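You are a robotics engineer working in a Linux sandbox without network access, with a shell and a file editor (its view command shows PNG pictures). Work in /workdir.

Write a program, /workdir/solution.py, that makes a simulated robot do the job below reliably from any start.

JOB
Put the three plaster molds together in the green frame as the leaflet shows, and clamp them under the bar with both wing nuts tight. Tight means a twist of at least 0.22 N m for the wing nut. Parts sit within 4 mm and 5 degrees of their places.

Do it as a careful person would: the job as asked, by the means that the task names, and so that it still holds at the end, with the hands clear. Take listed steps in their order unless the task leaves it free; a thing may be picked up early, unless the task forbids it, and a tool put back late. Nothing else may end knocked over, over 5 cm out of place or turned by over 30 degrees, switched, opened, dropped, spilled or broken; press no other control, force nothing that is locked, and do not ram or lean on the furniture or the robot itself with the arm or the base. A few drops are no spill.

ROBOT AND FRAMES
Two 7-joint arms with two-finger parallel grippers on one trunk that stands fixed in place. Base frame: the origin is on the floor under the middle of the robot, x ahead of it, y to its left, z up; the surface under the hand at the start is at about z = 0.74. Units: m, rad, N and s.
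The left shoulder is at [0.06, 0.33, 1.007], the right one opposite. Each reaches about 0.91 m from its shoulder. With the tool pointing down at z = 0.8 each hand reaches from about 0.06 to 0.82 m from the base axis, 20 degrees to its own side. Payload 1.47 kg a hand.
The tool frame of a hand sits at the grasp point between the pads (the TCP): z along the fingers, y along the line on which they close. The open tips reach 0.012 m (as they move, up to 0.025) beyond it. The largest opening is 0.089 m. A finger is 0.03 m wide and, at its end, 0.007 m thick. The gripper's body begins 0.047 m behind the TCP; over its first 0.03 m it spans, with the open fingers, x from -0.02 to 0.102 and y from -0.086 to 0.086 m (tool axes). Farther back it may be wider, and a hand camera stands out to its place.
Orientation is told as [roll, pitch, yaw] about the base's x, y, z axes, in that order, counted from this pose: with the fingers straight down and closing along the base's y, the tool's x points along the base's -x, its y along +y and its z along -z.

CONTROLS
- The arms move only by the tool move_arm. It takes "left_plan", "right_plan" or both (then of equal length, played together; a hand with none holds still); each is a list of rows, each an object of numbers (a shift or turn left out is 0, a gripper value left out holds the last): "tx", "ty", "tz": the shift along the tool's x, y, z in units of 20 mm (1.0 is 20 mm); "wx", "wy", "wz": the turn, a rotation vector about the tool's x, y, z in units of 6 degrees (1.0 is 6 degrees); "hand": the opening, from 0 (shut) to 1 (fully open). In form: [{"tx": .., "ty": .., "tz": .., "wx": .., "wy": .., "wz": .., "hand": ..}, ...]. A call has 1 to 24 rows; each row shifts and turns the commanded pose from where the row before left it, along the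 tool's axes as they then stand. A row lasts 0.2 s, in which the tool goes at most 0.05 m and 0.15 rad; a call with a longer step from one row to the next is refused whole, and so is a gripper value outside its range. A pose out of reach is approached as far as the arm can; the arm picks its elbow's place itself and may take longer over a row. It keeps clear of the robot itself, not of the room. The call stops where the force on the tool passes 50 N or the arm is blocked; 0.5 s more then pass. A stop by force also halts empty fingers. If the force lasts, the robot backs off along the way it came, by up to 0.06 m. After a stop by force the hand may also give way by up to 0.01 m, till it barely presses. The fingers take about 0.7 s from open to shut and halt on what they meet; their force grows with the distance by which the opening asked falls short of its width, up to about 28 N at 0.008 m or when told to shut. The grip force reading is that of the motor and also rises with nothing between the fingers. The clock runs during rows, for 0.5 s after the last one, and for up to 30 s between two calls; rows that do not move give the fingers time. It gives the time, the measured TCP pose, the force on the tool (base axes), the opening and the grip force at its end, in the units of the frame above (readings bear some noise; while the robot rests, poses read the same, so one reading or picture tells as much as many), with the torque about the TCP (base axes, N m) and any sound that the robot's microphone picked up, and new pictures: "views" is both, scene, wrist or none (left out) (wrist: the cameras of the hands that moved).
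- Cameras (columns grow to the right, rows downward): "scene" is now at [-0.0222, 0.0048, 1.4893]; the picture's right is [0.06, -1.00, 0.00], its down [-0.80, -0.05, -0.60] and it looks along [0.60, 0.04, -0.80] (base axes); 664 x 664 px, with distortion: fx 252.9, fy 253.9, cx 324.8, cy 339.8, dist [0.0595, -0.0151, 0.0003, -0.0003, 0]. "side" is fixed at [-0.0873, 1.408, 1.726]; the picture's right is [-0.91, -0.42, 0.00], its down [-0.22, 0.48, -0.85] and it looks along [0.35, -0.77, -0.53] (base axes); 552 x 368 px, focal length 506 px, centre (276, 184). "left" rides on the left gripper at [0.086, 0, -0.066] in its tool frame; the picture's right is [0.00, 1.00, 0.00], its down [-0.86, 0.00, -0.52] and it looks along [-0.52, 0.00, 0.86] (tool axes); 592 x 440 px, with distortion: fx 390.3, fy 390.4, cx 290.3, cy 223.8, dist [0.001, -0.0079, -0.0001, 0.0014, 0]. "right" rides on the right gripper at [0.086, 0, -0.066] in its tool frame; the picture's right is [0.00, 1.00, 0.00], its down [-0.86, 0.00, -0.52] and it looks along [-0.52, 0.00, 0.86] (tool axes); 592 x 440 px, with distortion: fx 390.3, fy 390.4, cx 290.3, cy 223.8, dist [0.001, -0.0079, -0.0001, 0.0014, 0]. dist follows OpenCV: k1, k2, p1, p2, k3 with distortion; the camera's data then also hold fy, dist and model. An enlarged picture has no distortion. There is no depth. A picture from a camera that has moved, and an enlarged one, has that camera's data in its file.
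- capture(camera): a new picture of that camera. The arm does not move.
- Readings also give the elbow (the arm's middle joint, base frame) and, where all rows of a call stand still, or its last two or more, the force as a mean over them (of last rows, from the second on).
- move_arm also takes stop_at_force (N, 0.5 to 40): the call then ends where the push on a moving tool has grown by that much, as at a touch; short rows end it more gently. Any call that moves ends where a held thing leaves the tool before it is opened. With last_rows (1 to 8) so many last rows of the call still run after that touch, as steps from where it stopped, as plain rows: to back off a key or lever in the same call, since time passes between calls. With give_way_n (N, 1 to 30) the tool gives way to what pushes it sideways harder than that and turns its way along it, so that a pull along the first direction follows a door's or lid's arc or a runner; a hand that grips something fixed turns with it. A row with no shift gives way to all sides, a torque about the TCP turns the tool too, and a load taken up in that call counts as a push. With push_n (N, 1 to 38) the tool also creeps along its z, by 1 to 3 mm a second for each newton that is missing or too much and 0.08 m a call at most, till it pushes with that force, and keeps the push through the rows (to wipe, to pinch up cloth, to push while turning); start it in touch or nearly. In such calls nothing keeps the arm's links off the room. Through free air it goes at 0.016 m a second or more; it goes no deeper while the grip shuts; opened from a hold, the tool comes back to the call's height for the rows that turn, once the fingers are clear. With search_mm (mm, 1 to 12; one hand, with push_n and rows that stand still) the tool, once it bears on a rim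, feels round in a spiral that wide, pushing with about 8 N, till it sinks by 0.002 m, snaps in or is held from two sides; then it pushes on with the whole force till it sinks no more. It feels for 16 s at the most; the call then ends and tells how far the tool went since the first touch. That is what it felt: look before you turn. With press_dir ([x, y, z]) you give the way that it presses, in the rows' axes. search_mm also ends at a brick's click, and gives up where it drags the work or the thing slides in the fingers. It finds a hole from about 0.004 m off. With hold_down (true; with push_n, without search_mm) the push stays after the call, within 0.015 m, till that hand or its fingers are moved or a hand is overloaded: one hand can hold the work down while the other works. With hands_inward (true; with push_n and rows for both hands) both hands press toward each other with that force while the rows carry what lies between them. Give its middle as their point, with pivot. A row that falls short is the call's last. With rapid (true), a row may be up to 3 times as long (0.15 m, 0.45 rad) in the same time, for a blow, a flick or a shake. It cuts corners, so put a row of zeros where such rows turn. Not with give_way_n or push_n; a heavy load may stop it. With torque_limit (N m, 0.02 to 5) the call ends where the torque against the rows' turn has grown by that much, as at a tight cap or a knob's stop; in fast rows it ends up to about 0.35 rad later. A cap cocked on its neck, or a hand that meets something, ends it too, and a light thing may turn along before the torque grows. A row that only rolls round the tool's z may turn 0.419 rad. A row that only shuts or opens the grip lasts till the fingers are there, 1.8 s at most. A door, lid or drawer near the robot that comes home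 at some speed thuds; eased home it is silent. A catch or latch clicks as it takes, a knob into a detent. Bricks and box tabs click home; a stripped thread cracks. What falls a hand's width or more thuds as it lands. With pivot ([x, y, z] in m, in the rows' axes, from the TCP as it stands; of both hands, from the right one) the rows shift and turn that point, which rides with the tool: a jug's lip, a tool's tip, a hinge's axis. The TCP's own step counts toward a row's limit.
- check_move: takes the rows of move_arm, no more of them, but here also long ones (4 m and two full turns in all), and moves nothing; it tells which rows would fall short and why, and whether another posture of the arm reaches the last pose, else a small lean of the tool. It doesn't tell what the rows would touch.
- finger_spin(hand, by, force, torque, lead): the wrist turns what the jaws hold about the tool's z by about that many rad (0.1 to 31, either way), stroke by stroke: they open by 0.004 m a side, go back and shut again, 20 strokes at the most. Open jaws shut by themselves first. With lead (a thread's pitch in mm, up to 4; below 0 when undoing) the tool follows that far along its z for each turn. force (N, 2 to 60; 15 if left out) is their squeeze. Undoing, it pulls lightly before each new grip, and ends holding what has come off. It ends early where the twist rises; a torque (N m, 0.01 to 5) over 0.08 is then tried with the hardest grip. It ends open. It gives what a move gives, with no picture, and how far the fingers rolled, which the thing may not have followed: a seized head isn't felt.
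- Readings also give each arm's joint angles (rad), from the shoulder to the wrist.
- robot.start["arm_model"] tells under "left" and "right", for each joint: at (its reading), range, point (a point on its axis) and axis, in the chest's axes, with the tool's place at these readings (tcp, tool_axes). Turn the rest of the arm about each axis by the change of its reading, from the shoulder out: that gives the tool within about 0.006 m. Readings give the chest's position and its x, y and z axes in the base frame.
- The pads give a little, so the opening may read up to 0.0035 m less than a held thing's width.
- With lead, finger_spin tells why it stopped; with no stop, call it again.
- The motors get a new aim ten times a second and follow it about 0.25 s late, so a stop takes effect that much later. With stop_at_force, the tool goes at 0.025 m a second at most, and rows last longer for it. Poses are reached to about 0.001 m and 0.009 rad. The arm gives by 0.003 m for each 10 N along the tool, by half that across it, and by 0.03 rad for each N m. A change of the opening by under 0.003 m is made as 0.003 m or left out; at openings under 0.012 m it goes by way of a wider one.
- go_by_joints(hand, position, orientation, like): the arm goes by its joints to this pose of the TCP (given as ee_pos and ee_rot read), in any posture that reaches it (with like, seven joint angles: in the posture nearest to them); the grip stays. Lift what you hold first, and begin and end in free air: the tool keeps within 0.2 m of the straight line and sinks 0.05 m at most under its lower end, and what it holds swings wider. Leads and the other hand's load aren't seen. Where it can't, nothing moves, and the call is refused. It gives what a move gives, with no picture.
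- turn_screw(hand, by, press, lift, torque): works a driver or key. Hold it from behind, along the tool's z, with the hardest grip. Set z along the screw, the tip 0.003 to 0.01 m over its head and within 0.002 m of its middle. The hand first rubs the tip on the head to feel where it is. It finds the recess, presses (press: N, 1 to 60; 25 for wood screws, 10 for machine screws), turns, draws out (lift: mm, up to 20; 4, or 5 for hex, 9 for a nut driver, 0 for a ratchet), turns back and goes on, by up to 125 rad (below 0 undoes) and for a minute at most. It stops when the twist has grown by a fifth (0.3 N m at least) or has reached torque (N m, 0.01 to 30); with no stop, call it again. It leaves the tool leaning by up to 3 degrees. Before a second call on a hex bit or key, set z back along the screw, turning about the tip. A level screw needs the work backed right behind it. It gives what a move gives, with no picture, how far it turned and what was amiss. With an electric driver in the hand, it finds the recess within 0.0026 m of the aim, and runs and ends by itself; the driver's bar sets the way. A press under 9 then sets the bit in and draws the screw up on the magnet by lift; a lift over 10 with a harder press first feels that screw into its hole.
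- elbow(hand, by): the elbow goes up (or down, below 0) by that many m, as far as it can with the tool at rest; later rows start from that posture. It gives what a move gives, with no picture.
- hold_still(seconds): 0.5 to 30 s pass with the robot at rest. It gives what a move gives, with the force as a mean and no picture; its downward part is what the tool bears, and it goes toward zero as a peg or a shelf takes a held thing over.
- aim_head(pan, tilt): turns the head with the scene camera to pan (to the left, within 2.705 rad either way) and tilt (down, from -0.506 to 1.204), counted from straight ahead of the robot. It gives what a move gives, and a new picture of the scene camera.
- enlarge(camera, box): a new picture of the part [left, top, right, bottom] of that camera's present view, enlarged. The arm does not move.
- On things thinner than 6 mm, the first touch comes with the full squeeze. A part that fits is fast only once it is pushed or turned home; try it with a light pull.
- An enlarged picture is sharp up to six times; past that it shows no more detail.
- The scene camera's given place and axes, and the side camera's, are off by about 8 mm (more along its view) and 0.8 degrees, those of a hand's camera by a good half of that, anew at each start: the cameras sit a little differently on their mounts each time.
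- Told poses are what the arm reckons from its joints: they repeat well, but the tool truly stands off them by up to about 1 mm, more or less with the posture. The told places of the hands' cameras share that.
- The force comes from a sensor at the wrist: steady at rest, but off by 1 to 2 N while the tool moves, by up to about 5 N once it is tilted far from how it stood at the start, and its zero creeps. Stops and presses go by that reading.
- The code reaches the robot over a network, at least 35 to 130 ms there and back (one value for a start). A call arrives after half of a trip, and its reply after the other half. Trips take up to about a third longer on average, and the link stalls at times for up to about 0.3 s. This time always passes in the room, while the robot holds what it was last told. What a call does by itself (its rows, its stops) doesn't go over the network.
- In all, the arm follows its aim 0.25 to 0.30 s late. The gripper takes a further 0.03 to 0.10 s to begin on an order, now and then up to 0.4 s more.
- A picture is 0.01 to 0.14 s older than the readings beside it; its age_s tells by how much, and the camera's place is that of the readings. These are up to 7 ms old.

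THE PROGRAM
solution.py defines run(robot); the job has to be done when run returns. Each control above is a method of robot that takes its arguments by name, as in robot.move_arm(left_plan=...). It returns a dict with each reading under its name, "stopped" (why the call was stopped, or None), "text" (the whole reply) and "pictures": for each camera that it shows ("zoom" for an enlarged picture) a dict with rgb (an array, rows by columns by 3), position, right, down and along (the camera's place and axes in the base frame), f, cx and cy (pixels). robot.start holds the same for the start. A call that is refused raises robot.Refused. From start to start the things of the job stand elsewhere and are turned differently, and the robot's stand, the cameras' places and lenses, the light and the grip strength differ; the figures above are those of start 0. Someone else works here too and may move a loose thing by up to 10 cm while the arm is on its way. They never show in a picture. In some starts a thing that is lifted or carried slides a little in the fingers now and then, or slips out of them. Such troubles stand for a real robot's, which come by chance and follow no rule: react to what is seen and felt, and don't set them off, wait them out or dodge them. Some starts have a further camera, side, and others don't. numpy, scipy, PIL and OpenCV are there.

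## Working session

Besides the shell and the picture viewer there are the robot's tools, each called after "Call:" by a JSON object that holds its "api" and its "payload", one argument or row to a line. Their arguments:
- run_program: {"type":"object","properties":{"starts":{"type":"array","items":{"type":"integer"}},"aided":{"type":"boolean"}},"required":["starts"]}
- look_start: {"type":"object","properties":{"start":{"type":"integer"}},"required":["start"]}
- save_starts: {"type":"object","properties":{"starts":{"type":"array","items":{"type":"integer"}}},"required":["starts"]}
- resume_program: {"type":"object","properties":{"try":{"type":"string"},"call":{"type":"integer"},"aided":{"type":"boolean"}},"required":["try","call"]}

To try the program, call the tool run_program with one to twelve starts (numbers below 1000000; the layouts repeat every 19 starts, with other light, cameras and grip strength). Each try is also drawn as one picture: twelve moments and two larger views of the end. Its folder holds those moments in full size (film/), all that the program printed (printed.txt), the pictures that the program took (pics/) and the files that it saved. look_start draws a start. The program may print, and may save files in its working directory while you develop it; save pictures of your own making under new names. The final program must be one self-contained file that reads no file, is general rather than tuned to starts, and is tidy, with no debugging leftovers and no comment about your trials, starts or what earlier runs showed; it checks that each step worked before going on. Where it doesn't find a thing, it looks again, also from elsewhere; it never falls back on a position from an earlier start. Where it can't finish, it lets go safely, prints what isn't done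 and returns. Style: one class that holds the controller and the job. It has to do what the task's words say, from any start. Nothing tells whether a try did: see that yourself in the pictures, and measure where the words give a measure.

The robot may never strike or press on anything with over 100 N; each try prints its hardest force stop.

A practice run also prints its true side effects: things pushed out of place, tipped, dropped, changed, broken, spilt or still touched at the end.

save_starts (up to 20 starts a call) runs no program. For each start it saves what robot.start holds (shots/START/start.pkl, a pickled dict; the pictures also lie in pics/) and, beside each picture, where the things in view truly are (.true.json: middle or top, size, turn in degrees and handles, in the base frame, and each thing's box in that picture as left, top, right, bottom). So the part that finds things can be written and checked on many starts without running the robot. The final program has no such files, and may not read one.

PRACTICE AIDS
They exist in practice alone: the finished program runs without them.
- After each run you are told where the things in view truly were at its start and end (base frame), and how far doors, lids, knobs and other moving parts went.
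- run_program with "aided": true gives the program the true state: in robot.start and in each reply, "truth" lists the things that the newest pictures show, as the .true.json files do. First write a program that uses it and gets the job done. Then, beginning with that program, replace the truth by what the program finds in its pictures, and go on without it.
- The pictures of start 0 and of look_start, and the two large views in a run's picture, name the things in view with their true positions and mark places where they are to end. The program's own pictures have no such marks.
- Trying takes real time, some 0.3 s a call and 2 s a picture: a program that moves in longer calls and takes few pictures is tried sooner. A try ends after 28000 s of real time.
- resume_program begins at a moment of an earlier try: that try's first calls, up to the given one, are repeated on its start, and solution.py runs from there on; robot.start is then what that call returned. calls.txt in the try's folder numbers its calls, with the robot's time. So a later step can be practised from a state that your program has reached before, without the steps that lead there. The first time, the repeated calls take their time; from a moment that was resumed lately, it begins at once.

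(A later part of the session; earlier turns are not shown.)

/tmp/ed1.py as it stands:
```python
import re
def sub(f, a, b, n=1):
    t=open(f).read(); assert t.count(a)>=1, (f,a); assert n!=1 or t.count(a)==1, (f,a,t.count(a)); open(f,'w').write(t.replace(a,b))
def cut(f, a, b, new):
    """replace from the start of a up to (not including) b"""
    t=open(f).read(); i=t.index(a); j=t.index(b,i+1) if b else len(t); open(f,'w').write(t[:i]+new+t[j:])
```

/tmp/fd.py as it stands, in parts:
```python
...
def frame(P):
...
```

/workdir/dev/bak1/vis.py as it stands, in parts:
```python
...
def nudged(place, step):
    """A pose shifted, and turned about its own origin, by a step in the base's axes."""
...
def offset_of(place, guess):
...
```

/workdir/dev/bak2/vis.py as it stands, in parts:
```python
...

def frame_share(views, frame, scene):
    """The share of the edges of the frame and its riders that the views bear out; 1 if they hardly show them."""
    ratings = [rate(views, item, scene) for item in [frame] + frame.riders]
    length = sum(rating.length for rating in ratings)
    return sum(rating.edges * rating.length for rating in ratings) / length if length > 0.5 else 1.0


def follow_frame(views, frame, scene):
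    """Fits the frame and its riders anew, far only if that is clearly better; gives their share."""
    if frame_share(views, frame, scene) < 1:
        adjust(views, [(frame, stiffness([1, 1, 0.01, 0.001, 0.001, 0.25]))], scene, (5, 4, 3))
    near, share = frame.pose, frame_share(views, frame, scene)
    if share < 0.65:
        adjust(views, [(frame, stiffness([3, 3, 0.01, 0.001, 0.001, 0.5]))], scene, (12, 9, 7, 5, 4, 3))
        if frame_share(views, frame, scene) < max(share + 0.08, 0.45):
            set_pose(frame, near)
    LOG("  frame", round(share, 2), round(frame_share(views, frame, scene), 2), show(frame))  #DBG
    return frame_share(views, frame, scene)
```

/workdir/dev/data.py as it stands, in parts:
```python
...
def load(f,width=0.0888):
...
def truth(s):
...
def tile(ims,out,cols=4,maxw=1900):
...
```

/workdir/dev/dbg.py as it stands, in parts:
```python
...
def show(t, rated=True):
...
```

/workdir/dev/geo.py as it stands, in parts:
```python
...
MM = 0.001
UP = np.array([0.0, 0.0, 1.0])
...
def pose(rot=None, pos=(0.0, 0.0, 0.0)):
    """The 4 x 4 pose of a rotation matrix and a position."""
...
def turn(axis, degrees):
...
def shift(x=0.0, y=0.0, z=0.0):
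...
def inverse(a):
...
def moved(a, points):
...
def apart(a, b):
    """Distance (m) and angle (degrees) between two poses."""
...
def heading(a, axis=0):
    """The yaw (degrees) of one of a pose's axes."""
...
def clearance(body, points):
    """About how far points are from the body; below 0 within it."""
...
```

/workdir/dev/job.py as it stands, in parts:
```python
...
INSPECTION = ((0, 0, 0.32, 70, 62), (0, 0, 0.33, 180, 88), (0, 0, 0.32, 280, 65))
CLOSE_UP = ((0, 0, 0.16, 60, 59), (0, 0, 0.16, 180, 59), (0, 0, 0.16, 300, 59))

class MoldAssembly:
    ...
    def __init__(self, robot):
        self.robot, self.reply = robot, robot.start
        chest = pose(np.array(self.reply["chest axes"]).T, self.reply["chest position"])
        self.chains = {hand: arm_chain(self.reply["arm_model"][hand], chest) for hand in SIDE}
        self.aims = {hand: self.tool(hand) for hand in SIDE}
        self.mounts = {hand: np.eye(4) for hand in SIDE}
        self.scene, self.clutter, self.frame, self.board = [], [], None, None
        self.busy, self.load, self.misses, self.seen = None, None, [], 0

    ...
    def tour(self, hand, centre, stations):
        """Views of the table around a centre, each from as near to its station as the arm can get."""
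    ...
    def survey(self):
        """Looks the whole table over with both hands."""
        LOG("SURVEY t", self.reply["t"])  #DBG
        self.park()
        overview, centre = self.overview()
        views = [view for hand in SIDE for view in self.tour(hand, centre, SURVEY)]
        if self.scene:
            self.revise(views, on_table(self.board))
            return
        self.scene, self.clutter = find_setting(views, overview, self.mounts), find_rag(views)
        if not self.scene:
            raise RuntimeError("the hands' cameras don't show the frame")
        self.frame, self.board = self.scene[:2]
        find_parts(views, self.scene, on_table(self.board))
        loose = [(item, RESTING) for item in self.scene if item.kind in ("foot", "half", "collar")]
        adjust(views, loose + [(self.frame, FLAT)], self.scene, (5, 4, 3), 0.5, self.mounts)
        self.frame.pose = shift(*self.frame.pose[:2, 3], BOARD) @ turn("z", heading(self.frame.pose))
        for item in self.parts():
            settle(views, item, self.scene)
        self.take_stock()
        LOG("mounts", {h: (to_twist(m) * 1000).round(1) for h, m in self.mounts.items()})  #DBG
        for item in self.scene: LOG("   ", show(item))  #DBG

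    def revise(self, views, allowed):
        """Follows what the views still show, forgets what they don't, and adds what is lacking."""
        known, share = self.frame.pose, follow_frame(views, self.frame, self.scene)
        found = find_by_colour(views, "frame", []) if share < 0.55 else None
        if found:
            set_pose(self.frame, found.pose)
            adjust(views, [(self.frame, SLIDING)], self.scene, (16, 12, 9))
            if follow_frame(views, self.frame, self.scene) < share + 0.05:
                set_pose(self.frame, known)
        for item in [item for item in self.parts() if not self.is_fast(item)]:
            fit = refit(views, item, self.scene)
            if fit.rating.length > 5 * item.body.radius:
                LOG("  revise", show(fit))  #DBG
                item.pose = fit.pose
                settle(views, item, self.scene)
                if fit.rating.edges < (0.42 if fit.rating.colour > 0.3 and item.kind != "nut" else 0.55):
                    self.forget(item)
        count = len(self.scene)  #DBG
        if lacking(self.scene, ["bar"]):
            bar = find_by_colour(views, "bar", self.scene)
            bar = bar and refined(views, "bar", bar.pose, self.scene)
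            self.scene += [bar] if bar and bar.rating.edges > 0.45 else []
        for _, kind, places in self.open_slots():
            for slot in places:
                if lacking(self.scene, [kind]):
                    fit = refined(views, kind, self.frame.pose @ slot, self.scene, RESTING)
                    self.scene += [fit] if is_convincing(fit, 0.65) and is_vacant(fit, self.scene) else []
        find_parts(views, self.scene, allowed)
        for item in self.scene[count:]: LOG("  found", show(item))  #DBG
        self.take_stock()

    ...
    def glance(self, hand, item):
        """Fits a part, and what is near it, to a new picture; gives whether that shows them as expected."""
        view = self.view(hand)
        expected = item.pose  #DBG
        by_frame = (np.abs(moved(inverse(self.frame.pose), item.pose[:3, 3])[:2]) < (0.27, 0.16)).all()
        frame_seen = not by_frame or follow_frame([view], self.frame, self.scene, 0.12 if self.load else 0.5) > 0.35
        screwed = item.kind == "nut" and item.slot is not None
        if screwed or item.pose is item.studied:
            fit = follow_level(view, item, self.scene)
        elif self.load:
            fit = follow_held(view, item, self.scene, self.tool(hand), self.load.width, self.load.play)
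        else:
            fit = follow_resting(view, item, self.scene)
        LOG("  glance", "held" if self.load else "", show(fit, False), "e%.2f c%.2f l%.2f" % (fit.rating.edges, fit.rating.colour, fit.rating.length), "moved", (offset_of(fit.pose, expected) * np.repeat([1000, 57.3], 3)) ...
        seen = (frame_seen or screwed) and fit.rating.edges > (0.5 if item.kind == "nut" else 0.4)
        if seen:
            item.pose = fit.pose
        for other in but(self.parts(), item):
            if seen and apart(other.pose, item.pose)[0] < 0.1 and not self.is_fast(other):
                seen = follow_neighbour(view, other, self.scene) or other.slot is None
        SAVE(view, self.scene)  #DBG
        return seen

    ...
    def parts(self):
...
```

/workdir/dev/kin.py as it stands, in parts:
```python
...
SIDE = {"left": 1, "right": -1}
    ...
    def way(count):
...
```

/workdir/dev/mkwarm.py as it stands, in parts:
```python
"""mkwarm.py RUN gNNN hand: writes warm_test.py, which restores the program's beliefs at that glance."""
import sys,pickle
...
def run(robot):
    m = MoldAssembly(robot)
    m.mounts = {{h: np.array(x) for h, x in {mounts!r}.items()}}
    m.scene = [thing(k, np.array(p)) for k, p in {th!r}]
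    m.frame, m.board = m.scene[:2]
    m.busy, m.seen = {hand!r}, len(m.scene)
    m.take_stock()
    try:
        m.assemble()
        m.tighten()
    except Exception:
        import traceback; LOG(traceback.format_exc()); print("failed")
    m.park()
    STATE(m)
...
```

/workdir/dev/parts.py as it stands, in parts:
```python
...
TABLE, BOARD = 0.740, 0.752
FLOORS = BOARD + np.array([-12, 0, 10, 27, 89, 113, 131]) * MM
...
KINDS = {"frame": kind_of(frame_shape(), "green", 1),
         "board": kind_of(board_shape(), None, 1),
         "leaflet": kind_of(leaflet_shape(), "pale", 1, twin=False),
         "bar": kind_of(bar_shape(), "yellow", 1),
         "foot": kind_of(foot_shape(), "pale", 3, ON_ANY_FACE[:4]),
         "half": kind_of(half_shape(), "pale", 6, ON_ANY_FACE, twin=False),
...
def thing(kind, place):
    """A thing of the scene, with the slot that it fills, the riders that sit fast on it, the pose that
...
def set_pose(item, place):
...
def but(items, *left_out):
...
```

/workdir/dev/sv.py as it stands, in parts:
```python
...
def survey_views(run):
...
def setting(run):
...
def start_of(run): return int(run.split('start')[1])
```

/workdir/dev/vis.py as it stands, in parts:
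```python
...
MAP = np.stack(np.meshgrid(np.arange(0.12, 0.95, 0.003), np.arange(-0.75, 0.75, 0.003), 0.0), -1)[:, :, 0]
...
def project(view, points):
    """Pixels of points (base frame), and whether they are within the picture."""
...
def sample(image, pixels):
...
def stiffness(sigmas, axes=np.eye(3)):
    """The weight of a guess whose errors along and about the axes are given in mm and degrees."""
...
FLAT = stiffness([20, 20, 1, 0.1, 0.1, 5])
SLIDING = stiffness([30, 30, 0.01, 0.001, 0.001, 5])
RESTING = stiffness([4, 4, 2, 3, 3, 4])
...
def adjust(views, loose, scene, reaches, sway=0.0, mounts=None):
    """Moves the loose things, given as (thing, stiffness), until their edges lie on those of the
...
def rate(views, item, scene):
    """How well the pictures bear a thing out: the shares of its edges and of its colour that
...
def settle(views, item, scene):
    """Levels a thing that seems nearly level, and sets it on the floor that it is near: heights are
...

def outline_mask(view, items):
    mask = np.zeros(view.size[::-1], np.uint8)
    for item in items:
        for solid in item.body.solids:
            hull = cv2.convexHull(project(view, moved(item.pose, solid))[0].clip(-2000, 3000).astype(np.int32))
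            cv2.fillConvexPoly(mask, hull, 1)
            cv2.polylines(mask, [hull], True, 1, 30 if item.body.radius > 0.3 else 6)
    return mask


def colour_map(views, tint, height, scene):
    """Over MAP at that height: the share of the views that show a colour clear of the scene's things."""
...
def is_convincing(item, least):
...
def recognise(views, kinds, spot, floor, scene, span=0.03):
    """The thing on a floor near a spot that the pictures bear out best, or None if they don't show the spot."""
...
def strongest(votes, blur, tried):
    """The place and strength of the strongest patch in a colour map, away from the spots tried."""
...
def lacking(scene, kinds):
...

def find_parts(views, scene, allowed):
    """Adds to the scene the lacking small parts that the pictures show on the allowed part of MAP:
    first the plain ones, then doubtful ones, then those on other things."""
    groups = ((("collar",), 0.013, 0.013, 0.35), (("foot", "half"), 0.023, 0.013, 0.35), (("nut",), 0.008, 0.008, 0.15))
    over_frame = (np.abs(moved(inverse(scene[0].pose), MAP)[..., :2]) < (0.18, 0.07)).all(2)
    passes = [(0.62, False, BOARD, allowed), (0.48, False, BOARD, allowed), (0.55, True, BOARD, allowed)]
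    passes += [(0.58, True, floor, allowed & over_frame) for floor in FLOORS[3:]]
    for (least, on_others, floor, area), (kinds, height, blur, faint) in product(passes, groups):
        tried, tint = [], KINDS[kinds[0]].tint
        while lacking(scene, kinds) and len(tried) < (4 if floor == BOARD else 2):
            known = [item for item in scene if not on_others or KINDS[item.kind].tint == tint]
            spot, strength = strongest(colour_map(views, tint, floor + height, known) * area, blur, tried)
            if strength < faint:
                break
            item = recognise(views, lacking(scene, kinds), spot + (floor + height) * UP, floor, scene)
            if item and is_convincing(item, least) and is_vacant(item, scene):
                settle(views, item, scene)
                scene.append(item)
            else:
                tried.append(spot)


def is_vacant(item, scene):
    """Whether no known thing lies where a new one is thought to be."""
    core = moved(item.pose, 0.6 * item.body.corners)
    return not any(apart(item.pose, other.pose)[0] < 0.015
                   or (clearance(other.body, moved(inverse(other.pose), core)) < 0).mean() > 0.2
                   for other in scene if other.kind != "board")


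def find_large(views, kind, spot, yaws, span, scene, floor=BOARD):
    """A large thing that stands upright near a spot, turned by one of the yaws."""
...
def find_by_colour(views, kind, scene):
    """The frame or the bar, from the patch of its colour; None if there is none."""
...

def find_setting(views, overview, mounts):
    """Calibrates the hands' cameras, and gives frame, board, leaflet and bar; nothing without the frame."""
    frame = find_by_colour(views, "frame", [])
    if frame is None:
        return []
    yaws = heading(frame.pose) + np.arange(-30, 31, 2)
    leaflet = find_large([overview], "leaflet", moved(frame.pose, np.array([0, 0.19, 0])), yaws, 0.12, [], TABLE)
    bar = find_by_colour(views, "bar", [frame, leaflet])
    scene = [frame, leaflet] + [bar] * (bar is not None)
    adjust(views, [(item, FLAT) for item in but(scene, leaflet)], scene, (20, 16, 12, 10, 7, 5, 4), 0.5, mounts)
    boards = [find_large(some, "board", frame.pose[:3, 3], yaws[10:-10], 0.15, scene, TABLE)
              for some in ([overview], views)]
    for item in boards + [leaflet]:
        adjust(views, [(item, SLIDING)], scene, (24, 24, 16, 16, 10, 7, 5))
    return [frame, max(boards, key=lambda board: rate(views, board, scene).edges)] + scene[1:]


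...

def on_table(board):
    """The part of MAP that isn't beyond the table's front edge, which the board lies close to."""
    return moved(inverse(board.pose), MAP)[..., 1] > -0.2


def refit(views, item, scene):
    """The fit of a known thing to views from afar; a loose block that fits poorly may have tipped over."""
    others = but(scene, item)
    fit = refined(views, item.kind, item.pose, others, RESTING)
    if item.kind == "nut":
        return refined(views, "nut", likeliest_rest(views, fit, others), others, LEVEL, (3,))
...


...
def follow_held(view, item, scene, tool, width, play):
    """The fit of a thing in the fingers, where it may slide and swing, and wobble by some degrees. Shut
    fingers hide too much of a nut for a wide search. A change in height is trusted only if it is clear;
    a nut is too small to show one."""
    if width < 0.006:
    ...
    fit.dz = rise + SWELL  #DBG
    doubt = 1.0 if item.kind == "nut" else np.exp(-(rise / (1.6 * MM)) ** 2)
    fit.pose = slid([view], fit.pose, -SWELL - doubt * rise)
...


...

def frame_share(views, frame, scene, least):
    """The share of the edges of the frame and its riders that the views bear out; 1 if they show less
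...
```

```bash
cd /workdir/dev; sed -n '494,506p;537,540p;565,579p;582,598p' /workdir/runs/037_start109/log.txt | grep -v "elbow\|  off\|saved\|stop" | cut -c1-140 | head -42
cat > /tmp/p2.py <<'EOF'
exec(open('/tmp/ed1.py').read())
cut('vis.py','def frame_share(',None,'''def frame_share(views, frame, scene):
    """The share of the edges of the frame and its riders that the views bear out, and the length in sight."""
    ratings = [rate(views, item, scene) for item in [frame] + frame.riders]
    length = sum(rating.length for rating in ratings)
    return sum(rating.edges * rating.length for rating in ratings) / (length + MM), length


def follow_frame(views, frame, scene, anchor):
    """Fits the frame and its riders anew, the nearer to the anchor the better; gives their share."""
    fits = []
    for x, y in ((0, 0), (2.5, 0), (-2.5, 0), (0, 2.5), (0, -2.5)):
        set_pose(frame, anchor @ shift(x * MM, y * MM))
        reaches = (7, 5, 4, 3) if x or y else (9, 5, 4, 3)
        adjust(views, [(frame, stiffness([2, 2, 0.01, 0.001, 0.001, 0.3]))], scene, reaches)
        fits.append((frame_share(views, frame, scene)[0] - (apart(frame.pose, anchor)[0] / 0.01) ** 2, frame.pose))
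        if fits[-1][0] > 0.65:
            break
    set_pose(frame, max(fits, key=lambda fit: fit[0])[1])
    LOG("  frame", round(fits[0][0], 2), round(frame_share(views, frame, scene)[0], 2), show(frame))  #DBG
    return frame_share(views, frame, scene)[0]
''')
sub('job.py','''self.scene, self.clutter, self.frame, self.board = [], [], None, None''','''self.scene, self.clutter, self.frame, self.board, self.anchor = [], [], None, None, None''')
sub('job.py','''        self.frame.pose = shift(*self.frame.pose[:2, 3], BOARD) @ turn("z", heading(self.frame.pose))
''','''        self.frame.pose = self.anchor = shift(*self.frame.pose[:2, 3], BOARD) @ turn("z", heading(self.frame.pose))
''')
cut('job.py','''    def revise(self''','''        for item in [item for item in self.parts() if not''','''    def track_frame(self, views, least):
        """Follows the frame if the views show the least length of its edges; gives the share that they bear
        out, else 1. The anchor, where the frame is mostly seen, goes a part of the way."""
        if frame_share(views, self.frame, self.scene)[1] < least:
            return 1.0
        share = follow_frame(views, self.frame, self.scene, self.anchor)
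        if share > 0.45:
            self.anchor = nudged(self.anchor, 0.2 * offset_of(self.frame.pose, self.anchor))
        return share

    def revise(self, views, allowed):
        """Follows what the views still show, forgets what they don't, and adds what is lacking."""
        found = self.track_frame(views, 0.5) < 0.45 and find_by_colour(views, "frame", [])
        if found:
            set_pose(self.frame, found.pose)
            adjust(views, [(self.frame, SLIDING)], self.scene, (16, 12, 9))
            if follow_frame(views, self.frame, self.scene, self.frame.pose) > 0.52:
                self.anchor = self.frame.pose
            set_pose(self.frame, self.anchor)
''')
sub('job.py','''follow_frame([view], self.frame, self.scene, 0.12 if self.load else 0.5) > 0.35''','''self.track_frame([view], 0.12 if self.load else 0.5) > 0.33''')
sub('mkwarm.py','m.frame, m.board = m.scene[:2]','m.frame, m.board = m.scene[:2]; m.anchor = m.frame.pose')
EOF
python /tmp/p2.py
cat > /tmp/c1.py <<'EOF'
# cache of the first survey of every run: mounts and setting
from sv import *
runs={}
for d in sorted(glob.glob('/workdir/runs/0[23]*')):
    if os.path.exists(d+'/pics') and d[14:17] not in ('034','035') and int(d[14:17])>=24: runs[start_of(d)]=d
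runs=sorted(runs.values())
print(len(runs))
os.makedirs('/tmp/set',exist_ok=True)
for run in runs[int(sys.argv[1])::2]:
    try:
        ov,views=survey_views(run)
        if ov.hand is not None or len(views)<9: print('skip',run,len(views)); continue
        mounts={h:np.eye(4) for h in SIDE}; scene=find_setting(views,ov,mounts)
        pickle.dump((run,mounts,[(t.kind,t.pose) for t in scene]),open('/tmp/set/%d.pkl'%start_of(run),'wb'))
    except Exception as e: print(run,e)
EOF
(./py /tmp/c1.py 0 & ./py /tmp/c1.py 1; wait); ls /tmp/set | wc -l
```

```text
  frame 0.4 0.55 frame [560.9, 50.3, 752.0] yaw -90.0 tilt 0.0
  glance held half [577.3, -36.8, 827.8] yaw -89.8 tilt 0.2 e0.93 c0.05 l0.55 moved [-1.7  0.1  1.2 -0.  -0.1 -0.1] dz 2.2
  poised [ 0.4 -0.1  0.4  0.3 -0.  -0.2]
  height [ 0.8 -0.5  1.9  0.2 -0.1 -0.2]
  height [-0.2 -0.1  1.9 -0.1 -0.1  0.3]
  frame 0.55 0.55 frame [560.7, 50.3, 752.0] yaw -90.0 tilt 0.0
  glance held half [580.8, -36.3, 816.2] yaw -90.4 tilt 0.2 e0.92 c0.05 l0.55 moved [0.1 0.4 0.  0.1 0.1 0.1] dz 0.9
  frame 0.38 0.38 frame [561.8, 48.8, 752.0] yaw -89.8 tilt 0.0
  glance held half [582.0, -40.2, 838.0] yaw -89.6 tilt 0.1 e0.95 c0.99 l0.20 moved [-1.   0.2  1.8  0.1  0.3 -0. ] dz 2.7
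  neighbour first half [586.1, 47.2, 811.0] yaw -90.5 tilt 0.9 R0.50/0.63/0.33
  frame 0.48 0.48 frame [559.0, 50.3, 752.0] yaw -89.8 tilt 0.0
  frame 0.23 0.23 frame [560.9, 3.8, 752.0] yaw -88.2 tilt 0.0
  revise bar [438.8, 49.4, 761.4] yaw -89.9 tilt 1.1 R0.91/0.62/2.64
  revise collar [580.9, -273.5, 763.9] yaw 0.9 tilt 1.7 R0.85/0.97/0.85
  revise collar [499.3, -286.7, 764.1] yaw 89.8 tilt 1.2 R0.88/0.98/0.56
  revise foot [560.0, -38.9, 774.0] yaw 90.2 tilt 0.2 R0.81/0.99/2.22
  revise foot [560.4, 48.9, 774.3] yaw 90.0 tilt 0.8 R0.73/0.84/1.39
  revise half [639.5, -167.2, 786.0] yaw 86.2 tilt 0.4 R0.85/0.94/1.79
  revise half [581.1, 136.9, 813.9] yaw -90.4 tilt 0.5 R0.70/0.81/0.82
  revise half [581.7, 54.9, 809.2] yaw -89.9 tilt 0.9 R0.36/0.85/1.69
  forget half [581.3, 54.1, 812.0] yaw -90.0 tilt 0.0 R0.73/0.89/3.58
  revise half [365.9, -204.9, 773.6] yaw 100.4 tilt 89.6 R0.79/0.99/0.43
  revise nut [441.0, -174.0, 761.6] yaw -139.5 tilt 97.3 R0.53/0.77/0.28
  forget nut [440.3, -174.8, 759.9] yaw -139.4 tilt 97.3 R0.70/0.90/0.78
  frame 0.46 0.46 frame [559.3, 50.8, 752.0] yaw -89.9 tilt 0.0
  frame 0.47 0.47 frame [559.4, 50.7, 752.0] yaw -89.9 tilt 0.0
  revise bar [438.7, 50.5, 760.7] yaw -90.0 tilt 4.2 R0.60/0.72/10.84
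  revise collar [434.2, -373.2, 758.9] yaw 73.4 tilt 8.8 R0.80/0.95/2.27
  revise collar [580.9, -272.0, 764.6] yaw 0.4 tilt 1.4 R0.81/0.74/2.75
  revise collar [499.6, -285.3, 764.7] yaw 90.1 tilt 0.3 R0.78/0.82/2.07
  revise foot [560.2, -37.7, 772.6] yaw 90.2 tilt 0.2 R0.63/0.98/5.69
  revise foot [560.5, 50.0, 772.5] yaw 90.4 tilt 0.7 R0.38/0.85/4.27
  forget foot [560.2, 49.8, 773.0] yaw 90.2 tilt 0.0 R0.70/1.00/3.34
  revise half [639.6, -167.1, 785.9] yaw 86.2 tilt 0.3 R0.75/0.94/2.82
  revise half [384.6, 290.6, 786.4] yaw 109.1 tilt 0.2 R0.74/0.95/3.37
  revise half [581.6, 138.3, 812.5] yaw -90.7 tilt 0.1 R0.56/0.87/5.04
  revise half [578.8, 295.8, 786.6] yaw 99.9 tilt 0.5 R0.65/0.88/3.87
  revise half [366.3, -203.4, 773.9] yaw 100.0 tilt 89.5 R0.68/0.97/3.35
  revise half [759.7, 53.6, 781.0] yaw 80.0 tilt 63.5 R0.34/0.61/2.77
52
52
52
```

```bash
cd /workdir/dev; cat >> sv.py <<'EOF'
def cached(s):
    run,mounts,th=pickle.load(open('/tmp/set/%d.pkl'%s,'rb'))
    ov,views=survey_views(run)
    for v in views: v.pose=v.told@mounts[v.hand]
    return ov,views,[thing(k,p) for k,p in th],mounts
STARTS=sorted(int(os.path.basename(f)[:-4]) for f in glob.glob('/tmp/set/*.pkl'))
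EOF
cat > /tmp/a9.py <<'EOF'
from sv import *
def by_colour(views,frame):
    pale=colour_map(views,'pale',TABLE,[]).astype(np.float32)
    x,y=np.meshgrid(np.arange(-240,241,6),np.arange(-15,16,6))
    weight=np.where((np.abs(x)<213)&(y>0),1.0,-1.0).ravel()
    pts=np.c_[x.ravel(),y.ravel(),0*y.ravel()]*MM
    best=(-1e9,None)
    sx,sy=np.meshgrid(np.arange(-0.15,0.151,0.006),np.arange(0.09,0.3,0.004))
    spots=moved(frame.pose,np.c_[sx.ravel(),sy.ravel(),0*sx.ravel()])
    for yaw in heading(frame.pose)+np.arange(-30,31,1.5):
        at=spots[:,None,:2]+moved(turn('z',yaw),pts)[:,:2]
        s=sample(pale,(at-MAP[0,0,:2])/0.003)@weight
        if s.max()>best[0]: best=(s.max(),shift(*spots[s.argmax(),:2],TABLE+MM)@turn('z',yaw))
    return best[1],best[0]/(weight>0).sum()
for s in STARTS[int(sys.argv[1])::2]:
    ov,views,scene,mounts=cached(s); old=scene[2]
    t0=time.time(); p,sc=by_colour(views,scene[0]); dt=time.time()-t0
    new=thing('leaflet',p); scene2=but(scene,old)+[new]
    adjust(views,[(new,SLIDING)],scene2,(10,7,5))
    f=lambda p:'%d,%d,%d'%(*(p[:2,3]*1000).round(),round(heading(p)))
    print('%02d %3d old %s (%.2f) col %s %.2f adj %s (%.2f) %.1fs'%(s%19,s,f(old.pose),rate(views,old,scene).edges,f(p),sc,f(new.pose),rate(views,new,scene2).edges,dt),flush=True)
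EOF
(./py /tmp/a9.py 0 > /tmp/o0.txt 2>&1 & ./py /tmp/a9.py 1 > /tmp/o1.txt 2>&1; wait); sort /tmp/o0.txt /tmp/o1.txt | cut -c1-82
```

```text
00  38 old 751,26,-86 (0.47) col 747,39,-88 0.69 adj 748,32,-88 (0.43) 2.3s
00  57 old 751,27,-88 (0.56) col 749,38,-89 0.68 adj 749,31,-88 (0.46) 2.4s
00  76 old 758,25,-85 (0.46) col 752,32,-89 0.50 adj 751,28,-88 (0.56) 2.3s
01  39 old 689,-63,-75 (0.42) col 683,-61,-78 0.83 adj 684,-61,-78 (0.60) 2.6s
01  58 old 687,-61,-76 (0.40) col 683,-62,-78 0.85 adj 684,-61,-78 (0.59) 2.4s
01  77 old 694,-68,-75 (0.48) col 684,-56,-78 0.80 adj 685,-59,-78 (0.49) 2.5s
02  40 old 649,73,-106 (0.44) col 646,69,-107 0.78 adj 648,73,-107 (0.47) 2.3s
02  59 old 654,74,-104 (0.39) col 645,69,-106 0.78 adj 648,73,-106 (0.59) 2.4s
02  78 old 655,74,-104 (0.41) col 649,75,-106 0.78 adj 648,74,-106 (0.63) 2.2s
03  60 old 612,38,-86 (0.44) col 610,42,-87 0.71 adj 611,39,-88 (0.54) 2.5s
04  61 old 570,-60,-90 (0.38) col 602,-59,-91 0.69 adj 602,-58,-91 (0.61) 2.6s
05  62 old 741,44,-77 (0.39) col 739,45,-78 0.81 adj 738,47,-78 (0.57) 2.6s
05 100 old 742,48,-76 (0.46) col 738,45,-78 0.75 adj 737,46,-78 (0.47) 2.7s
06  44 old 700,61,-85 (0.45) col 699,69,-85 0.77 adj 700,65,-85 (0.49) 2.6s
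06  63 old 702,59,-84 (0.40) col 701,68,-86 0.77 adj 702,63,-85 (0.59) 2.5s
06 101 old 710,60,-81 (0.41) col 701,69,-86 0.76 adj 701,65,-85 (0.61) 2.6s
07  45 old 645,-13,-90 (0.54) col 643,-7,-90 0.70 adj 644,-12,-90 (0.54) 2.2s
07  64 old 645,-14,-89 (0.43) col 644,-7,-90 0.67 adj 646,-11,-90 (0.53) 2.8s
07 102 old 645,-13,-90 (0.39) col 644,-8,-90 0.75 adj 646,-11,-90 (0.61) 2.0s
08  46 old 709,71,-87 (0.47) col 709,71,-87 0.72 adj 710,72,-87 (0.60) 2.5s
08  65 old 716,70,-85 (0.42) col 708,71,-87 0.74 adj 709,72,-87 (0.56) 2.6s
08 103 old 712,71,-87 (0.41) col 711,71,-87 0.68 adj 711,71,-87 (0.60) 2.6s
09  47 old 682,62,-98 (0.60) col 680,57,-99 0.77 adj 681,61,-98 (0.64) 2.0s
09  66 old 681,62,-98 (0.52) col 679,57,-99 0.77 adj 680,61,-98 (0.49) 2.4s
09 104 old 682,62,-98 (0.51) col 680,56,-99 0.68 adj 681,61,-98 (0.56) 2.2s
10  48 old 715,47,-97 (0.60) col 713,41,-97 0.75 adj 715,47,-97 (0.61) 2.6s
10  67 old 717,45,-97 (0.51) col 715,41,-98 0.78 adj 717,45,-97 (0.52) 2.4s
10  86 old 715,46,-97 (0.57) col 713,40,-98 0.80 adj 715,46,-97 (0.58) 2.5s
10 105 old 716,46,-97 (0.55) col 715,40,-98 0.76 adj 716,45,-97 (0.55) 2.4s
11  49 old 632,26,-80 (0.36) col 622,30,-82 0.65 adj 621,32,-83 (0.47) 2.1s
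11  68 old 622,30,-83 (0.53) col 623,25,-82 0.65 adj 623,27,-83 (0.51) 2.5s
11 106 old 620,31,-83 (0.49) col 617,43,-82 0.65 adj 619,36,-83 (0.51) 2.3s
12  50 old 636,-16,-84 (0.38) col 634,-7,-84 0.78 adj 635,-12,-84 (0.48) 2.5s
12  69 old 636,-16,-84 (0.54) col 634,-8,-84 0.79 adj 636,-14,-84 (0.55) 2.3s
12 107 old 645,-17,-81 (0.41) col 637,-20,-84 0.81 adj 636,-20,-84 (0.61) 2.3s
13  51 old 693,-34,-79 (0.41) col 691,-21,-79 0.74 adj 691,-25,-79 (0.48) 2.1s
13  70 old 693,-29,-79 (0.52) col 691,-25,-79 0.80 adj 691,-25,-79 (0.58) 2.2s
13 108 old 694,-30,-79 (0.54) col 692,-25,-79 0.76 adj 692,-25,-79 (0.57) 2.2s
14  52 old 751,86,-85 (0.41) col 742,93,-87 0.80 adj 744,89,-88 (0.62) 2.6s
14  71 old 745,88,-88 (0.60) col 743,93,-89 0.79 adj 745,89,-88 (0.60) 2.3s
14 109 old 839,93,-88 (0.19) col 742,93,-88 0.77 adj 743,90,-88 (0.56) 2.2s
15  53 old 625,59,-93 (0.41) col 623,57,-94 0.76 adj 624,60,-94 (0.57) 2.1s
15  72 old 625,59,-94 (0.54) col 623,57,-94 0.77 adj 625,60,-94 (0.55) 2.3s
15  91 old 623,57,-94 (0.56) col 622,55,-95 0.76 adj 623,57,-94 (0.56) 2.3s
15 110 old 629,60,-92 (0.45) col 622,57,-95 0.69 adj 623,59,-94 (0.48) 2.2s
16  54 old 687,-4,-96 (0.43) col 684,-11,-98 0.79 adj 686,-7,-98 (0.63) 2.6s
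16  73 old 686,-2,-97 (0.58) col 683,-11,-97 0.81 adj 685,-8,-97 (0.61) 2.4s
16 111 old 688,-3,-98 (0.44) col 689,1,-98 0.73 adj 688,-2,-98 (0.50) 2.3s
17  55 old 662,-74,-86 (0.42) col 658,-71,-87 0.51 adj 659,-73,-86 (0.41) 2.0s
17  74 old 665,-76,-85 (0.37) col 655,-72,-87 0.67 adj 656,-74,-87 (0.43) 2.5s
18  56 old 713,-7,-84 (0.42) col 714,-6,-85 0.66 adj 713,-7,-86 (0.54) 2.5s
18  75 old 717,-6,-83 (0.44) col 709,7,-85 0.72 adj 711,0,-86 (0.65) 2.5s
```

```bash
cd /workdir/dev; cat > /tmp/p3.py <<'EOF'
exec(open('/tmp/ed1.py').read())
sub('vis.py','''def find_setting(views, overview, mounts):''','''def find_leaflet(views, frame):
    """The leaflet behind the frame, from its white lower margin."""
    pale = colour_map(views, "pale", TABLE, []).astype(np.float32)
    strip = np.mgrid[-240:241:6, -15:16:6, :1].reshape(3, -1).T * MM
    weights = np.where((np.abs(strip[:, 0]) < 0.213) & (strip[:, 1] > 0), 1.0, -1.0)
    spots = moved(frame.pose, np.mgrid[-180:181:6, 90:320:4, -11:-10].reshape(3, -1).T * MM)
    places = []
    for yaw in heading(frame.pose) + np.arange(-30, 31, 1.5):
        cells = (spots[:, None] + moved(turn("z", yaw), strip) - MAP[0, 0])[..., :2] / 0.003
        scores = sample(pale, cells) @ weights
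        places.append((scores.max(), shift(*spots[scores.argmax()]) @ turn("z", yaw)))
    return thing("leaflet", max(places, key=lambda place: place[0])[1])


def find_setting(views, overview, mounts):''')
sub('vis.py','''    yaws = heading(frame.pose) + np.arange(-30, 31, 2)
    leaflet = find_large([overview], "leaflet", moved(frame.pose, np.array([0, 0.19, 0])), yaws, 0.12, [], TABLE)
''','''    leaflet, yaws = find_leaflet(views, frame), heading(frame.pose) + np.arange(-10, 11, 2)
''')
sub('vis.py','''    boards = [find_large(some, "board", frame.pose[:3, 3], yaws[10:-10], 0.15, scene, TABLE)
              for some in ([overview], views)]
    for item in boards + [leaflet]:
        adjust(views, [(item, SLIDING)], scene, (24, 24, 16, 16, 10, 7, 5))
''','''    adjust(views, [(leaflet, SLIDING)], scene, (12, 10, 7, 5))
    boards = [find_large(some, "board", frame.pose[:3, 3], yaws, 0.15, scene, TABLE) for some in ([overview], views)]
    for board in boards:
        adjust(views, [(board, SLIDING)], scene, (24, 24, 16, 16, 10, 7, 5))
''')
cut('vis.py','def on_table(board):','def refit(','''def open_ground(scene):
    """The part of MAP that is neither beyond the table's front edge, close by the board, nor the leaflet's."""
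    by_board, by_leaflet = (moved(inverse(item.pose), MAP) for item in scene[1:3])
    return (by_board[..., 1] > -0.2) & ((np.abs(by_leaflet[..., 0]) > 0.24) | (by_leaflet[..., 1] < -0.03))


''')
cut('vis.py','def find_parts(','def is_vacant(','''def next_spot(views, kinds, floor, area, known, tried):
    """The untried spot on a floor where the colour of some kinds shows most, clear of the known things;
    None if it shows only faintly."""
    height, blur, faint = GROUPS[kinds]
    spot, strength = strongest(colour_map(views, KINDS[kinds[0]].tint, floor + height, known) * area, blur, tried)
    return spot + (floor + height) * UP if strength > faint else None


def find_parts(views, scene, allowed):
    """Adds to the scene the lacking small parts that the pictures show on the allowed part of MAP:
    first the plain ones, then doubtful ones, then those on other things."""
    over_frame = (np.abs(moved(inverse(scene[0].pose), MAP)[..., :2]) < (0.18, 0.07)).all(2)
    passes = [(0.62, False, BOARD, allowed), (0.48, False, BOARD, allowed), (0.55, True, BOARD, allowed)]
    passes += [(0.58, True, floor, allowed & over_frame) for floor in FLOORS[3:]]
    for (least, on_others, floor, area), kinds in product(passes, GROUPS):
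        tried, tint = [], KINDS[kinds[0]].tint
        while lacking(scene, kinds) and len(tried) < (4 if floor == BOARD else 2):
            known = [item for item in scene if not on_others or KINDS[item.kind].tint == tint]
            spot = next_spot(views, kinds, floor, area, known, tried)
            if spot is None:
                break
            item = recognise(views, lacking(scene, kinds), spot, floor, scene)
            if item and is_convincing(item, least) and is_vacant(item, scene):
                settle(views, item, scene)
                scene.append(item)
            else:
                tried.append(spot)


''')
sub('vis.py','''def outline_mask(view, items):''','''# Kinds of one colour and size, with their middle's height, their patch's radius and its least strength.
GROUPS = {("collar",): (0.013, 0.013, 0.35), ("foot", "half"): (0.023, 0.013, 0.35), ("nut",): (0.008, 0.008, 0.15)}


def outline_mask(view, items):''')
sub('vis.py','''    return not any(apart(item.pose, other.pose)[0] < 0.015
                   or (clearance(other.body, moved(inverse(other.pose), core)) < 0).mean() > 0.2
                   for other in scene if other.kind != "board")''','''    return not any(apart(item.pose, other.pose)[0] < 0.015
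                   or (clearance(other.body, moved(inverse(other.pose), core))
                       < (0.015 if other.kind == "leaflet" else 0)).mean() > 0.2
                   for other in scene if other.kind != "board")''')
sub('vis.py','''A change in height is trusted only if it is clear;
    a nut is too small to show one."""''','''A change in height is trusted only if it is clear,
    a rise the least; a nut is too small to show one."""''')
sub('vis.py','''np.exp(-(rise / (1.6 * MM)) ** 2)''','''np.exp(-(rise / MM / (3.5 if rise > 0 else 1.6)) ** 2)''')
sub('job.py','on_table(self.board)','open_ground(self.scene)',0)
sub('job.py','is_convincing(fit, 0.65) and is_vacant','is_convincing(fit, 0.56) and is_vacant')
sub('job.py','''CLOSE_UP = (''','''SECOND_LOOK = ((0, 0, 0.23, 60, 59), (0, 0, 0.24, 180, 75), (0, 0, 0.23, 300, 59))
CLOSE_UP = (''')
EOF
python /tmp/p3.py; sed -n '/    def survey(self)/,/    def track_frame/p;/    def look_for/,/    def study_nuts/p' job.py
```

```text
    def survey(self):
        """Looks the whole table over with both hands."""
        LOG("SURVEY t", self.reply["t"])  #DBG
        self.park()
        overview, centre = self.overview()
        views = [view for hand in SIDE for view in self.tour(hand, centre, SURVEY)]
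        if self.scene:
            self.revise(views, open_ground(self.scene))
            return
        self.scene, self.clutter = find_setting(views, overview, self.mounts), find_rag(views)
        if not self.scene:
            raise RuntimeError("the hands' cameras don't show the frame")
        self.frame, self.board = self.scene[:2]
        find_parts(views, self.scene, open_ground(self.scene))
        loose = [(item, RESTING) for item in self.scene if item.kind in ("foot", "half", "collar")]
        adjust(views, loose + [(self.frame, FLAT)], self.scene, (5, 4, 3), 0.5, self.mounts)
        self.frame.pose = self.anchor = shift(*self.frame.pose[:2, 3], BOARD) @ turn("z", heading(self.frame.pose))
        for item in self.parts():
            settle(views, item, self.scene)
        self.take_stock()
        LOG("mounts", {h: (to_twist(m) * 1000).round(1) for h, m in self.mounts.items()})  #DBG
        for item in self.scene: LOG("   ", show(item))  #DBG

    def track_frame(self, views, least):
    def look_for(self, spot):
        """Looks around a spot where something is amiss, and farther if a part is still lacking."""
        LOG("LOOK FOR", spot.round(3), lacking(self.scene, KINDS), "t", self.reply["t"])  #DBG
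        hand = "left" if spot[1] > 0 else "right"
        near = np.linalg.norm(MAP[..., :2] - spot[:2], axis=2) < 0.2
        self.revise(self.tour(hand, spot, INSPECTION), open_ground(self.scene) & near)
        if len(self.scene) < self.seen:
            self.survey()
        self.seen = len(self.scene)

    def study_nuts(self):
```

```bash
cd /workdir/dev; cat > /tmp/p4.py <<'EOF'
exec(open('/tmp/ed1.py').read())
sub('job.py','''        if self.scene:
            self.revise(views, open_ground(self.scene))
            return
        self.scene, self.clutter =''','''        if self.scene:
            self.revise(views, open_ground(self.scene))
        else:
            self.set_scene(views, overview)
        self.clear_doubts(views)

    def set_scene(self, views, overview):
        """Finds all things for the first time, and calibrates the hands' cameras by them."""
        self.scene, self.clutter =''')
sub('job.py','''    def track_frame(self''','''    def clear_doubts(self, views):
        """Looks from nearer at the loose parts that the views hardly bear out, and at the spots where they
        show the colour of a lacking part."""
        loose = but(self.parts(), *self.frame.riders)
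        for spot in [item.pose[:3, 3] for item in loose if rate(views, item, self.scene).edges < 0.53]:
            self.inspect(spot, SECOND_LOOK)
        for kinds in GROUPS:
            tried = []
            while lacking(self.scene, kinds) and len(tried) < 4:
                spot = next_spot(views, kinds, BOARD, open_ground(self.scene), self.scene, tried)
                if spot is None:
                    break
                tried.append(spot)
                self.inspect(spot, SECOND_LOOK)

    def track_frame(self''')
cut('job.py','''    def look_for(self''','''        if len(self.scene) < self.seen''','''    def inspect(self, spot, stations):
        LOG("LOOK FOR" if stations is INSPECTION else "LOOK NEARER", spot.round(3), lacking(self.scene, KINDS), "t", self.reply["t"])  #DBG
        near = np.linalg.norm(MAP[..., :2] - spot[:2], axis=2) < 0.2
        self.revise(self.tour("left" if spot[1] > 0 else "right", spot, stations), open_ground(self.scene) & near)

    def look_for(self, spot):
        """Looks around a spot where something is amiss, and farther if a part is still lacking."""
        self.inspect(spot, INSPECTION)
''')
sub('vis.py','''    """The part of MAP that is neither beyond the table's front edge, close by the board, nor the leaflet's."""
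    by_board, by_leaflet = (moved(inverse(item.pose), MAP) for item in scene[1:3])
    return (by_board[..., 1] > -0.2) & ((np.abs(by_leaflet[..., 0]) > 0.24) | (by_leaflet[..., 1] < -0.03))
''','''    """The part of MAP where parts may lie: on the table around the board, but not at the leaflet."""
    by_board, by_leaflet = (moved(inverse(item.pose), MAP) for item in scene[1:3])
    on_table = (np.abs(by_board[..., 0]) < 0.58) & (by_board[..., 1] > -0.2)
    return on_table & ((np.abs(by_leaflet[..., 0]) > 0.24) | (by_leaflet[..., 1] < -0.03))
''')
EOF
python /tmp/p4.py; cat > /tmp/a10.py <<'EOF'
from sv import *
ims=[]
for s in (105,109,102):
    ov,views,scene,mounts=cached(s)
    im=np.clip(ov.image,0,255).astype(np.uint8).copy()
    for y in (-1.2,-1.0,-0.8,0.8,1.0,1.2):
        p=np.array([[x,y,0.0] for x in np.linspace(-0.2,1.2,30)]); u,ok=project(ov,p)
        for q in u[ok]: cv2.circle(im,(int(q[0]),int(q[1])),1,(255,0,0),-1)
    og=open_ground(scene); edge=(cv2.Laplacian(og.astype(np.float32),cv2.CV_32F)!=0)
    u,ok=project(ov,MAP[edge]+TABLE*UP)
    for q in u[ok].astype(int): im[q[1],q[0]]=(0,255,0)
    ims.append(im[100:560])
tile(ims,'/tmp/m2.png',3)
EOF
./py /tmp/a10.py
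```

```text
(no output)
```

View /tmp/m2.png

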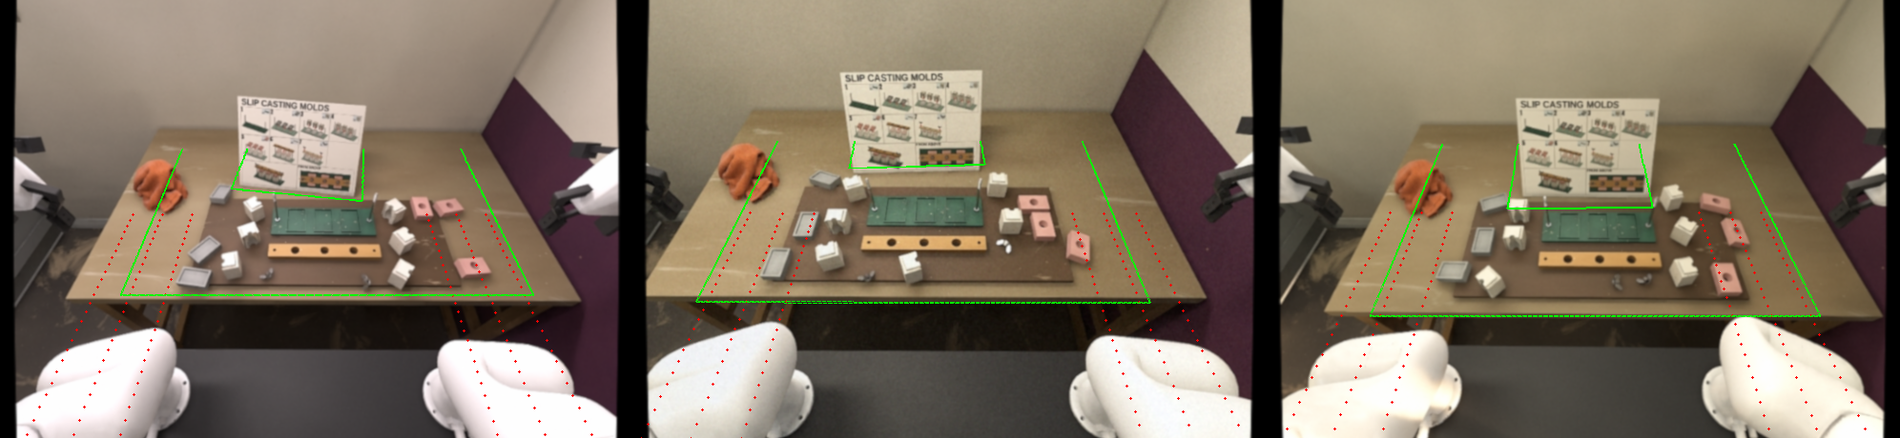

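```bash
cd /workdir/dev; cat > /tmp/a11.py <<'EOF'
from sv import *
for s in STARTS[int(sys.argv[1])::2]:
    run=pickle.load(open('/tmp/set/%d.pkl'%s,'rb'))[0]
    t0=time.time()
    views,scene,mounts=setting(run)
    find_parts(views,scene,open_ground(scene))
    loose=[(i,RESTING) for i in scene if i.kind in ('foot','half','collar')]
    adjust(views,loose+[(scene[0],FLAT)],scene,(5,4,3),0.5,mounts)
    parts=scene[3:]
    for i in parts: settle(views,i,scene)
    R=[rate(views,i,scene).edges for i in parts]
    T=truth(s); bad=[]
    for i in parts:
        d=min([np.linalg.norm(t[1]-i.pose[:3,3]) for t in T if t[0]==i.kind]+[9])
        if d>0.005: bad.append('%s@%s'%(i.kind,(i.pose[:3,3]*1000).round()))
    fr=[t for t in T if t[0]=='frame'][0][1]
    print('%3d lack %s bad %s doubt %s med %.2f frame %s board %s %ds'%(s,lacking(scene,KINDS),bad,[(i.kind,round(float(r),2)) for i,r in zip(parts,R) if r<0.53],np.median(R),((scene[0].pose[:2,3]-fr[:2])*1000).round(1),((scene[1].pose[:2,3]-fr[:2]+(0.06,0))*1000).round(),time.time()-t0),flush=True)
EOF
(./py /tmp/a11.py 0 > /tmp/o0.txt 2>&1 & ./py /tmp/a11.py 1 > /tmp/o1.txt 2>&1; wait); sort /tmp/o0.txt /tmp/o1.txt | sed 's/lack \[\] bad \[\] doubt \[\]/ok/' | cut -c1-170
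```

```text
Still running in the background as job /tmp/bash_jobs.1000/91c34d55389a (pid 11057).
```

```bash
cat /tmp/bash_jobs.1000/91c34d55389a/stdout | sed 's/ frame / f/; s/ board / b/' | awk '{$1=$1};1' | cut -c1-150
```

```text
38 ok med 0.78 f[-0.5 0.1] b[-0. 4.] 30s
39 ok med 0.80 f[-1.3 1.1] b[-1. 1.] 30s
40 ok med 0.78 f[0.2 0.8] b[0. 1.] 50s
44 lack [] bad [] doubt [('nut', 0.48)] med 0.80 f[-0.6 0.3] b[-0. 1.] 40s
45 ok med 0.77 f[-1.2 0.3] b[-1. 1.] 34s
46 ok med 0.80 f[-0.6 1.2] b[-0. 2.] 46s
47 lack [] bad [] doubt [('nut', 0.47)] med 0.78 f[-0. 0.9] b[0. 1.] 46s
48 ok med 0.79 f[-0.5 0.4] b[-0. 1.] 46s
49 ok med 0.83 f[-0.1 -0.5] b[ 0. -3.] 27s
50 ok med 0.80 f[-0.1 -0.1] b[0. 0.] 43s
51 ok med 0.80 f[-1.1 -0.9] b[-1. -0.] 37s
52 ok med 0.78 f[-0.2 1. ] b[0. 2.] 25s
53 ok med 0.81 f[0.5 0.7] b[1. 1.] 29s
54 ok med 0.78 f[-0.2 0.8] b[0. 1.] 43s
55 ok med 0.77 f[ 1.1 -0. ] b[2. 0.] 22s
56 lack ['collar'] bad [] doubt [] med 0.79 f[-0.4 -0.1] b[0. 1.] 32s
57 ok med 0.80 f[0.7 0.5] b[1. 4.] 24s
58 ok med 0.82 f[-0.7 -0.1] b[-0. -4.] 20s
59 lack [] bad ['nut@[ 231. -104. 759.]'] doubt [('nut', 0.42)] med 0.81 f[-0.7 0.8] b[-0. 1.] 55s
60 ok med 0.82 f[-0.2 0.1] b[0. 0.] 38s
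61 ok med 0.81 f[-0.3 0.6] b[0. 1.] 29s
62 ok med 0.82 f[0.7 1.2] b[1. 2.] 29s
63 lack [] bad [] doubt [('nut', 0.51)] med 0.77 f[0.9 0.3] b[1. 1.] 39s
64 ok med 0.81 f[-0.2 0.4] b[0. 1.] 27s
65 ok med 0.79 f[-1.9 0.8] b[-1. 2.] 46s
66 lack [] bad [] doubt [('nut', 0.43)] med 0.79 f[-1.3 -0. ] b[-1. 0.] 39s
67 lack [] bad ['nut@[ 342. -158. 759.]'] doubt [('nut', 0.37)] med 0.79 f[1.1 1. ] b[2. 2.] 44s
68 ok med 0.82 f[1.1 0.4] b[ 1. -1.] 30s
69 ok med 0.80 f[ 0.3 -0.3] b[1. 0.] 49s
70 ok med 0.82 f[-1.4 0.3] b[-1. -1.] 29s
71 ok med 0.82 f[0.7 1.3] b[1. 2.] 42s
72 ok med 0.77 f[1.3 1. ] b[2. 2.] 33s
73 ok med 0.80 f[-1. 0.9] b[-1. 1.] 32s
74 ok med 0.79 f[-0.8 -0.7] b[-1. -1.] 25s
75 ok med 0.79 f[-0.9 0.7] b[-1. 1.] 37s
76 ok med 0.80 f[0.2 0.2] b[1. 5.] 35s
77 ok med 0.80 f[0.3 0.6] b[ 1. -3.] 22s
78 ok med 0.81 f[-0.8 0.3] b[-0. 1.] 44s
86 ok med 0.81 f[-0.8 0.6] b[-1. 1.] 41s
91 ok med 0.81 f[-0.5 -1. ] b[ 0. -0.] 30s
100 lack [] bad ['foot@[372. 441. 761.]'] doubt [('foot', 0.43)] med 0.77 f[-0.3 1.1] b[0. 2.] 41s
101 lack [] bad [] doubt [('nut', 0.5)] med 0.75 f[0.5 1.5] b[1. 2.] 73s
102 ok med 0.80 f[0.4 0.2] b[1. 1.] 32s
103 lack ['collar'] bad ['nut@[334. 103. 759.]'] doubt [('nut', 0.38)] med 0.78 f[0.6 0.9] b[1. 2.] 60s
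104 lack [] bad [] doubt [('nut', 0.48)] med 0.78 f[-0.5 -0. ] b[-0. 0.] 71s
105 lack [] bad [] doubt [('nut', 0.53)] med 0.77 f[ 0.5 -0.4] b[1. 0.] 43s
106 ok med 0.79 f[-0.8 0.1] b[-0. 0.] 27s
107 ok med 0.81 f[-0.9 -0.7] b[-1. -1.] 51s
108 ok med 0.81 f[-0.3 0.3] b[0. 0.] 25s
109 ok med 0.76 f[-0.5 1. ] b[-0. 2.] 59s
110 ok med 0.76 f[-0.1 1. ] b[0. 2.] 84s
111 ok med 0.77 f[1.2 1.4] b[ 2. -23.] 25s
```

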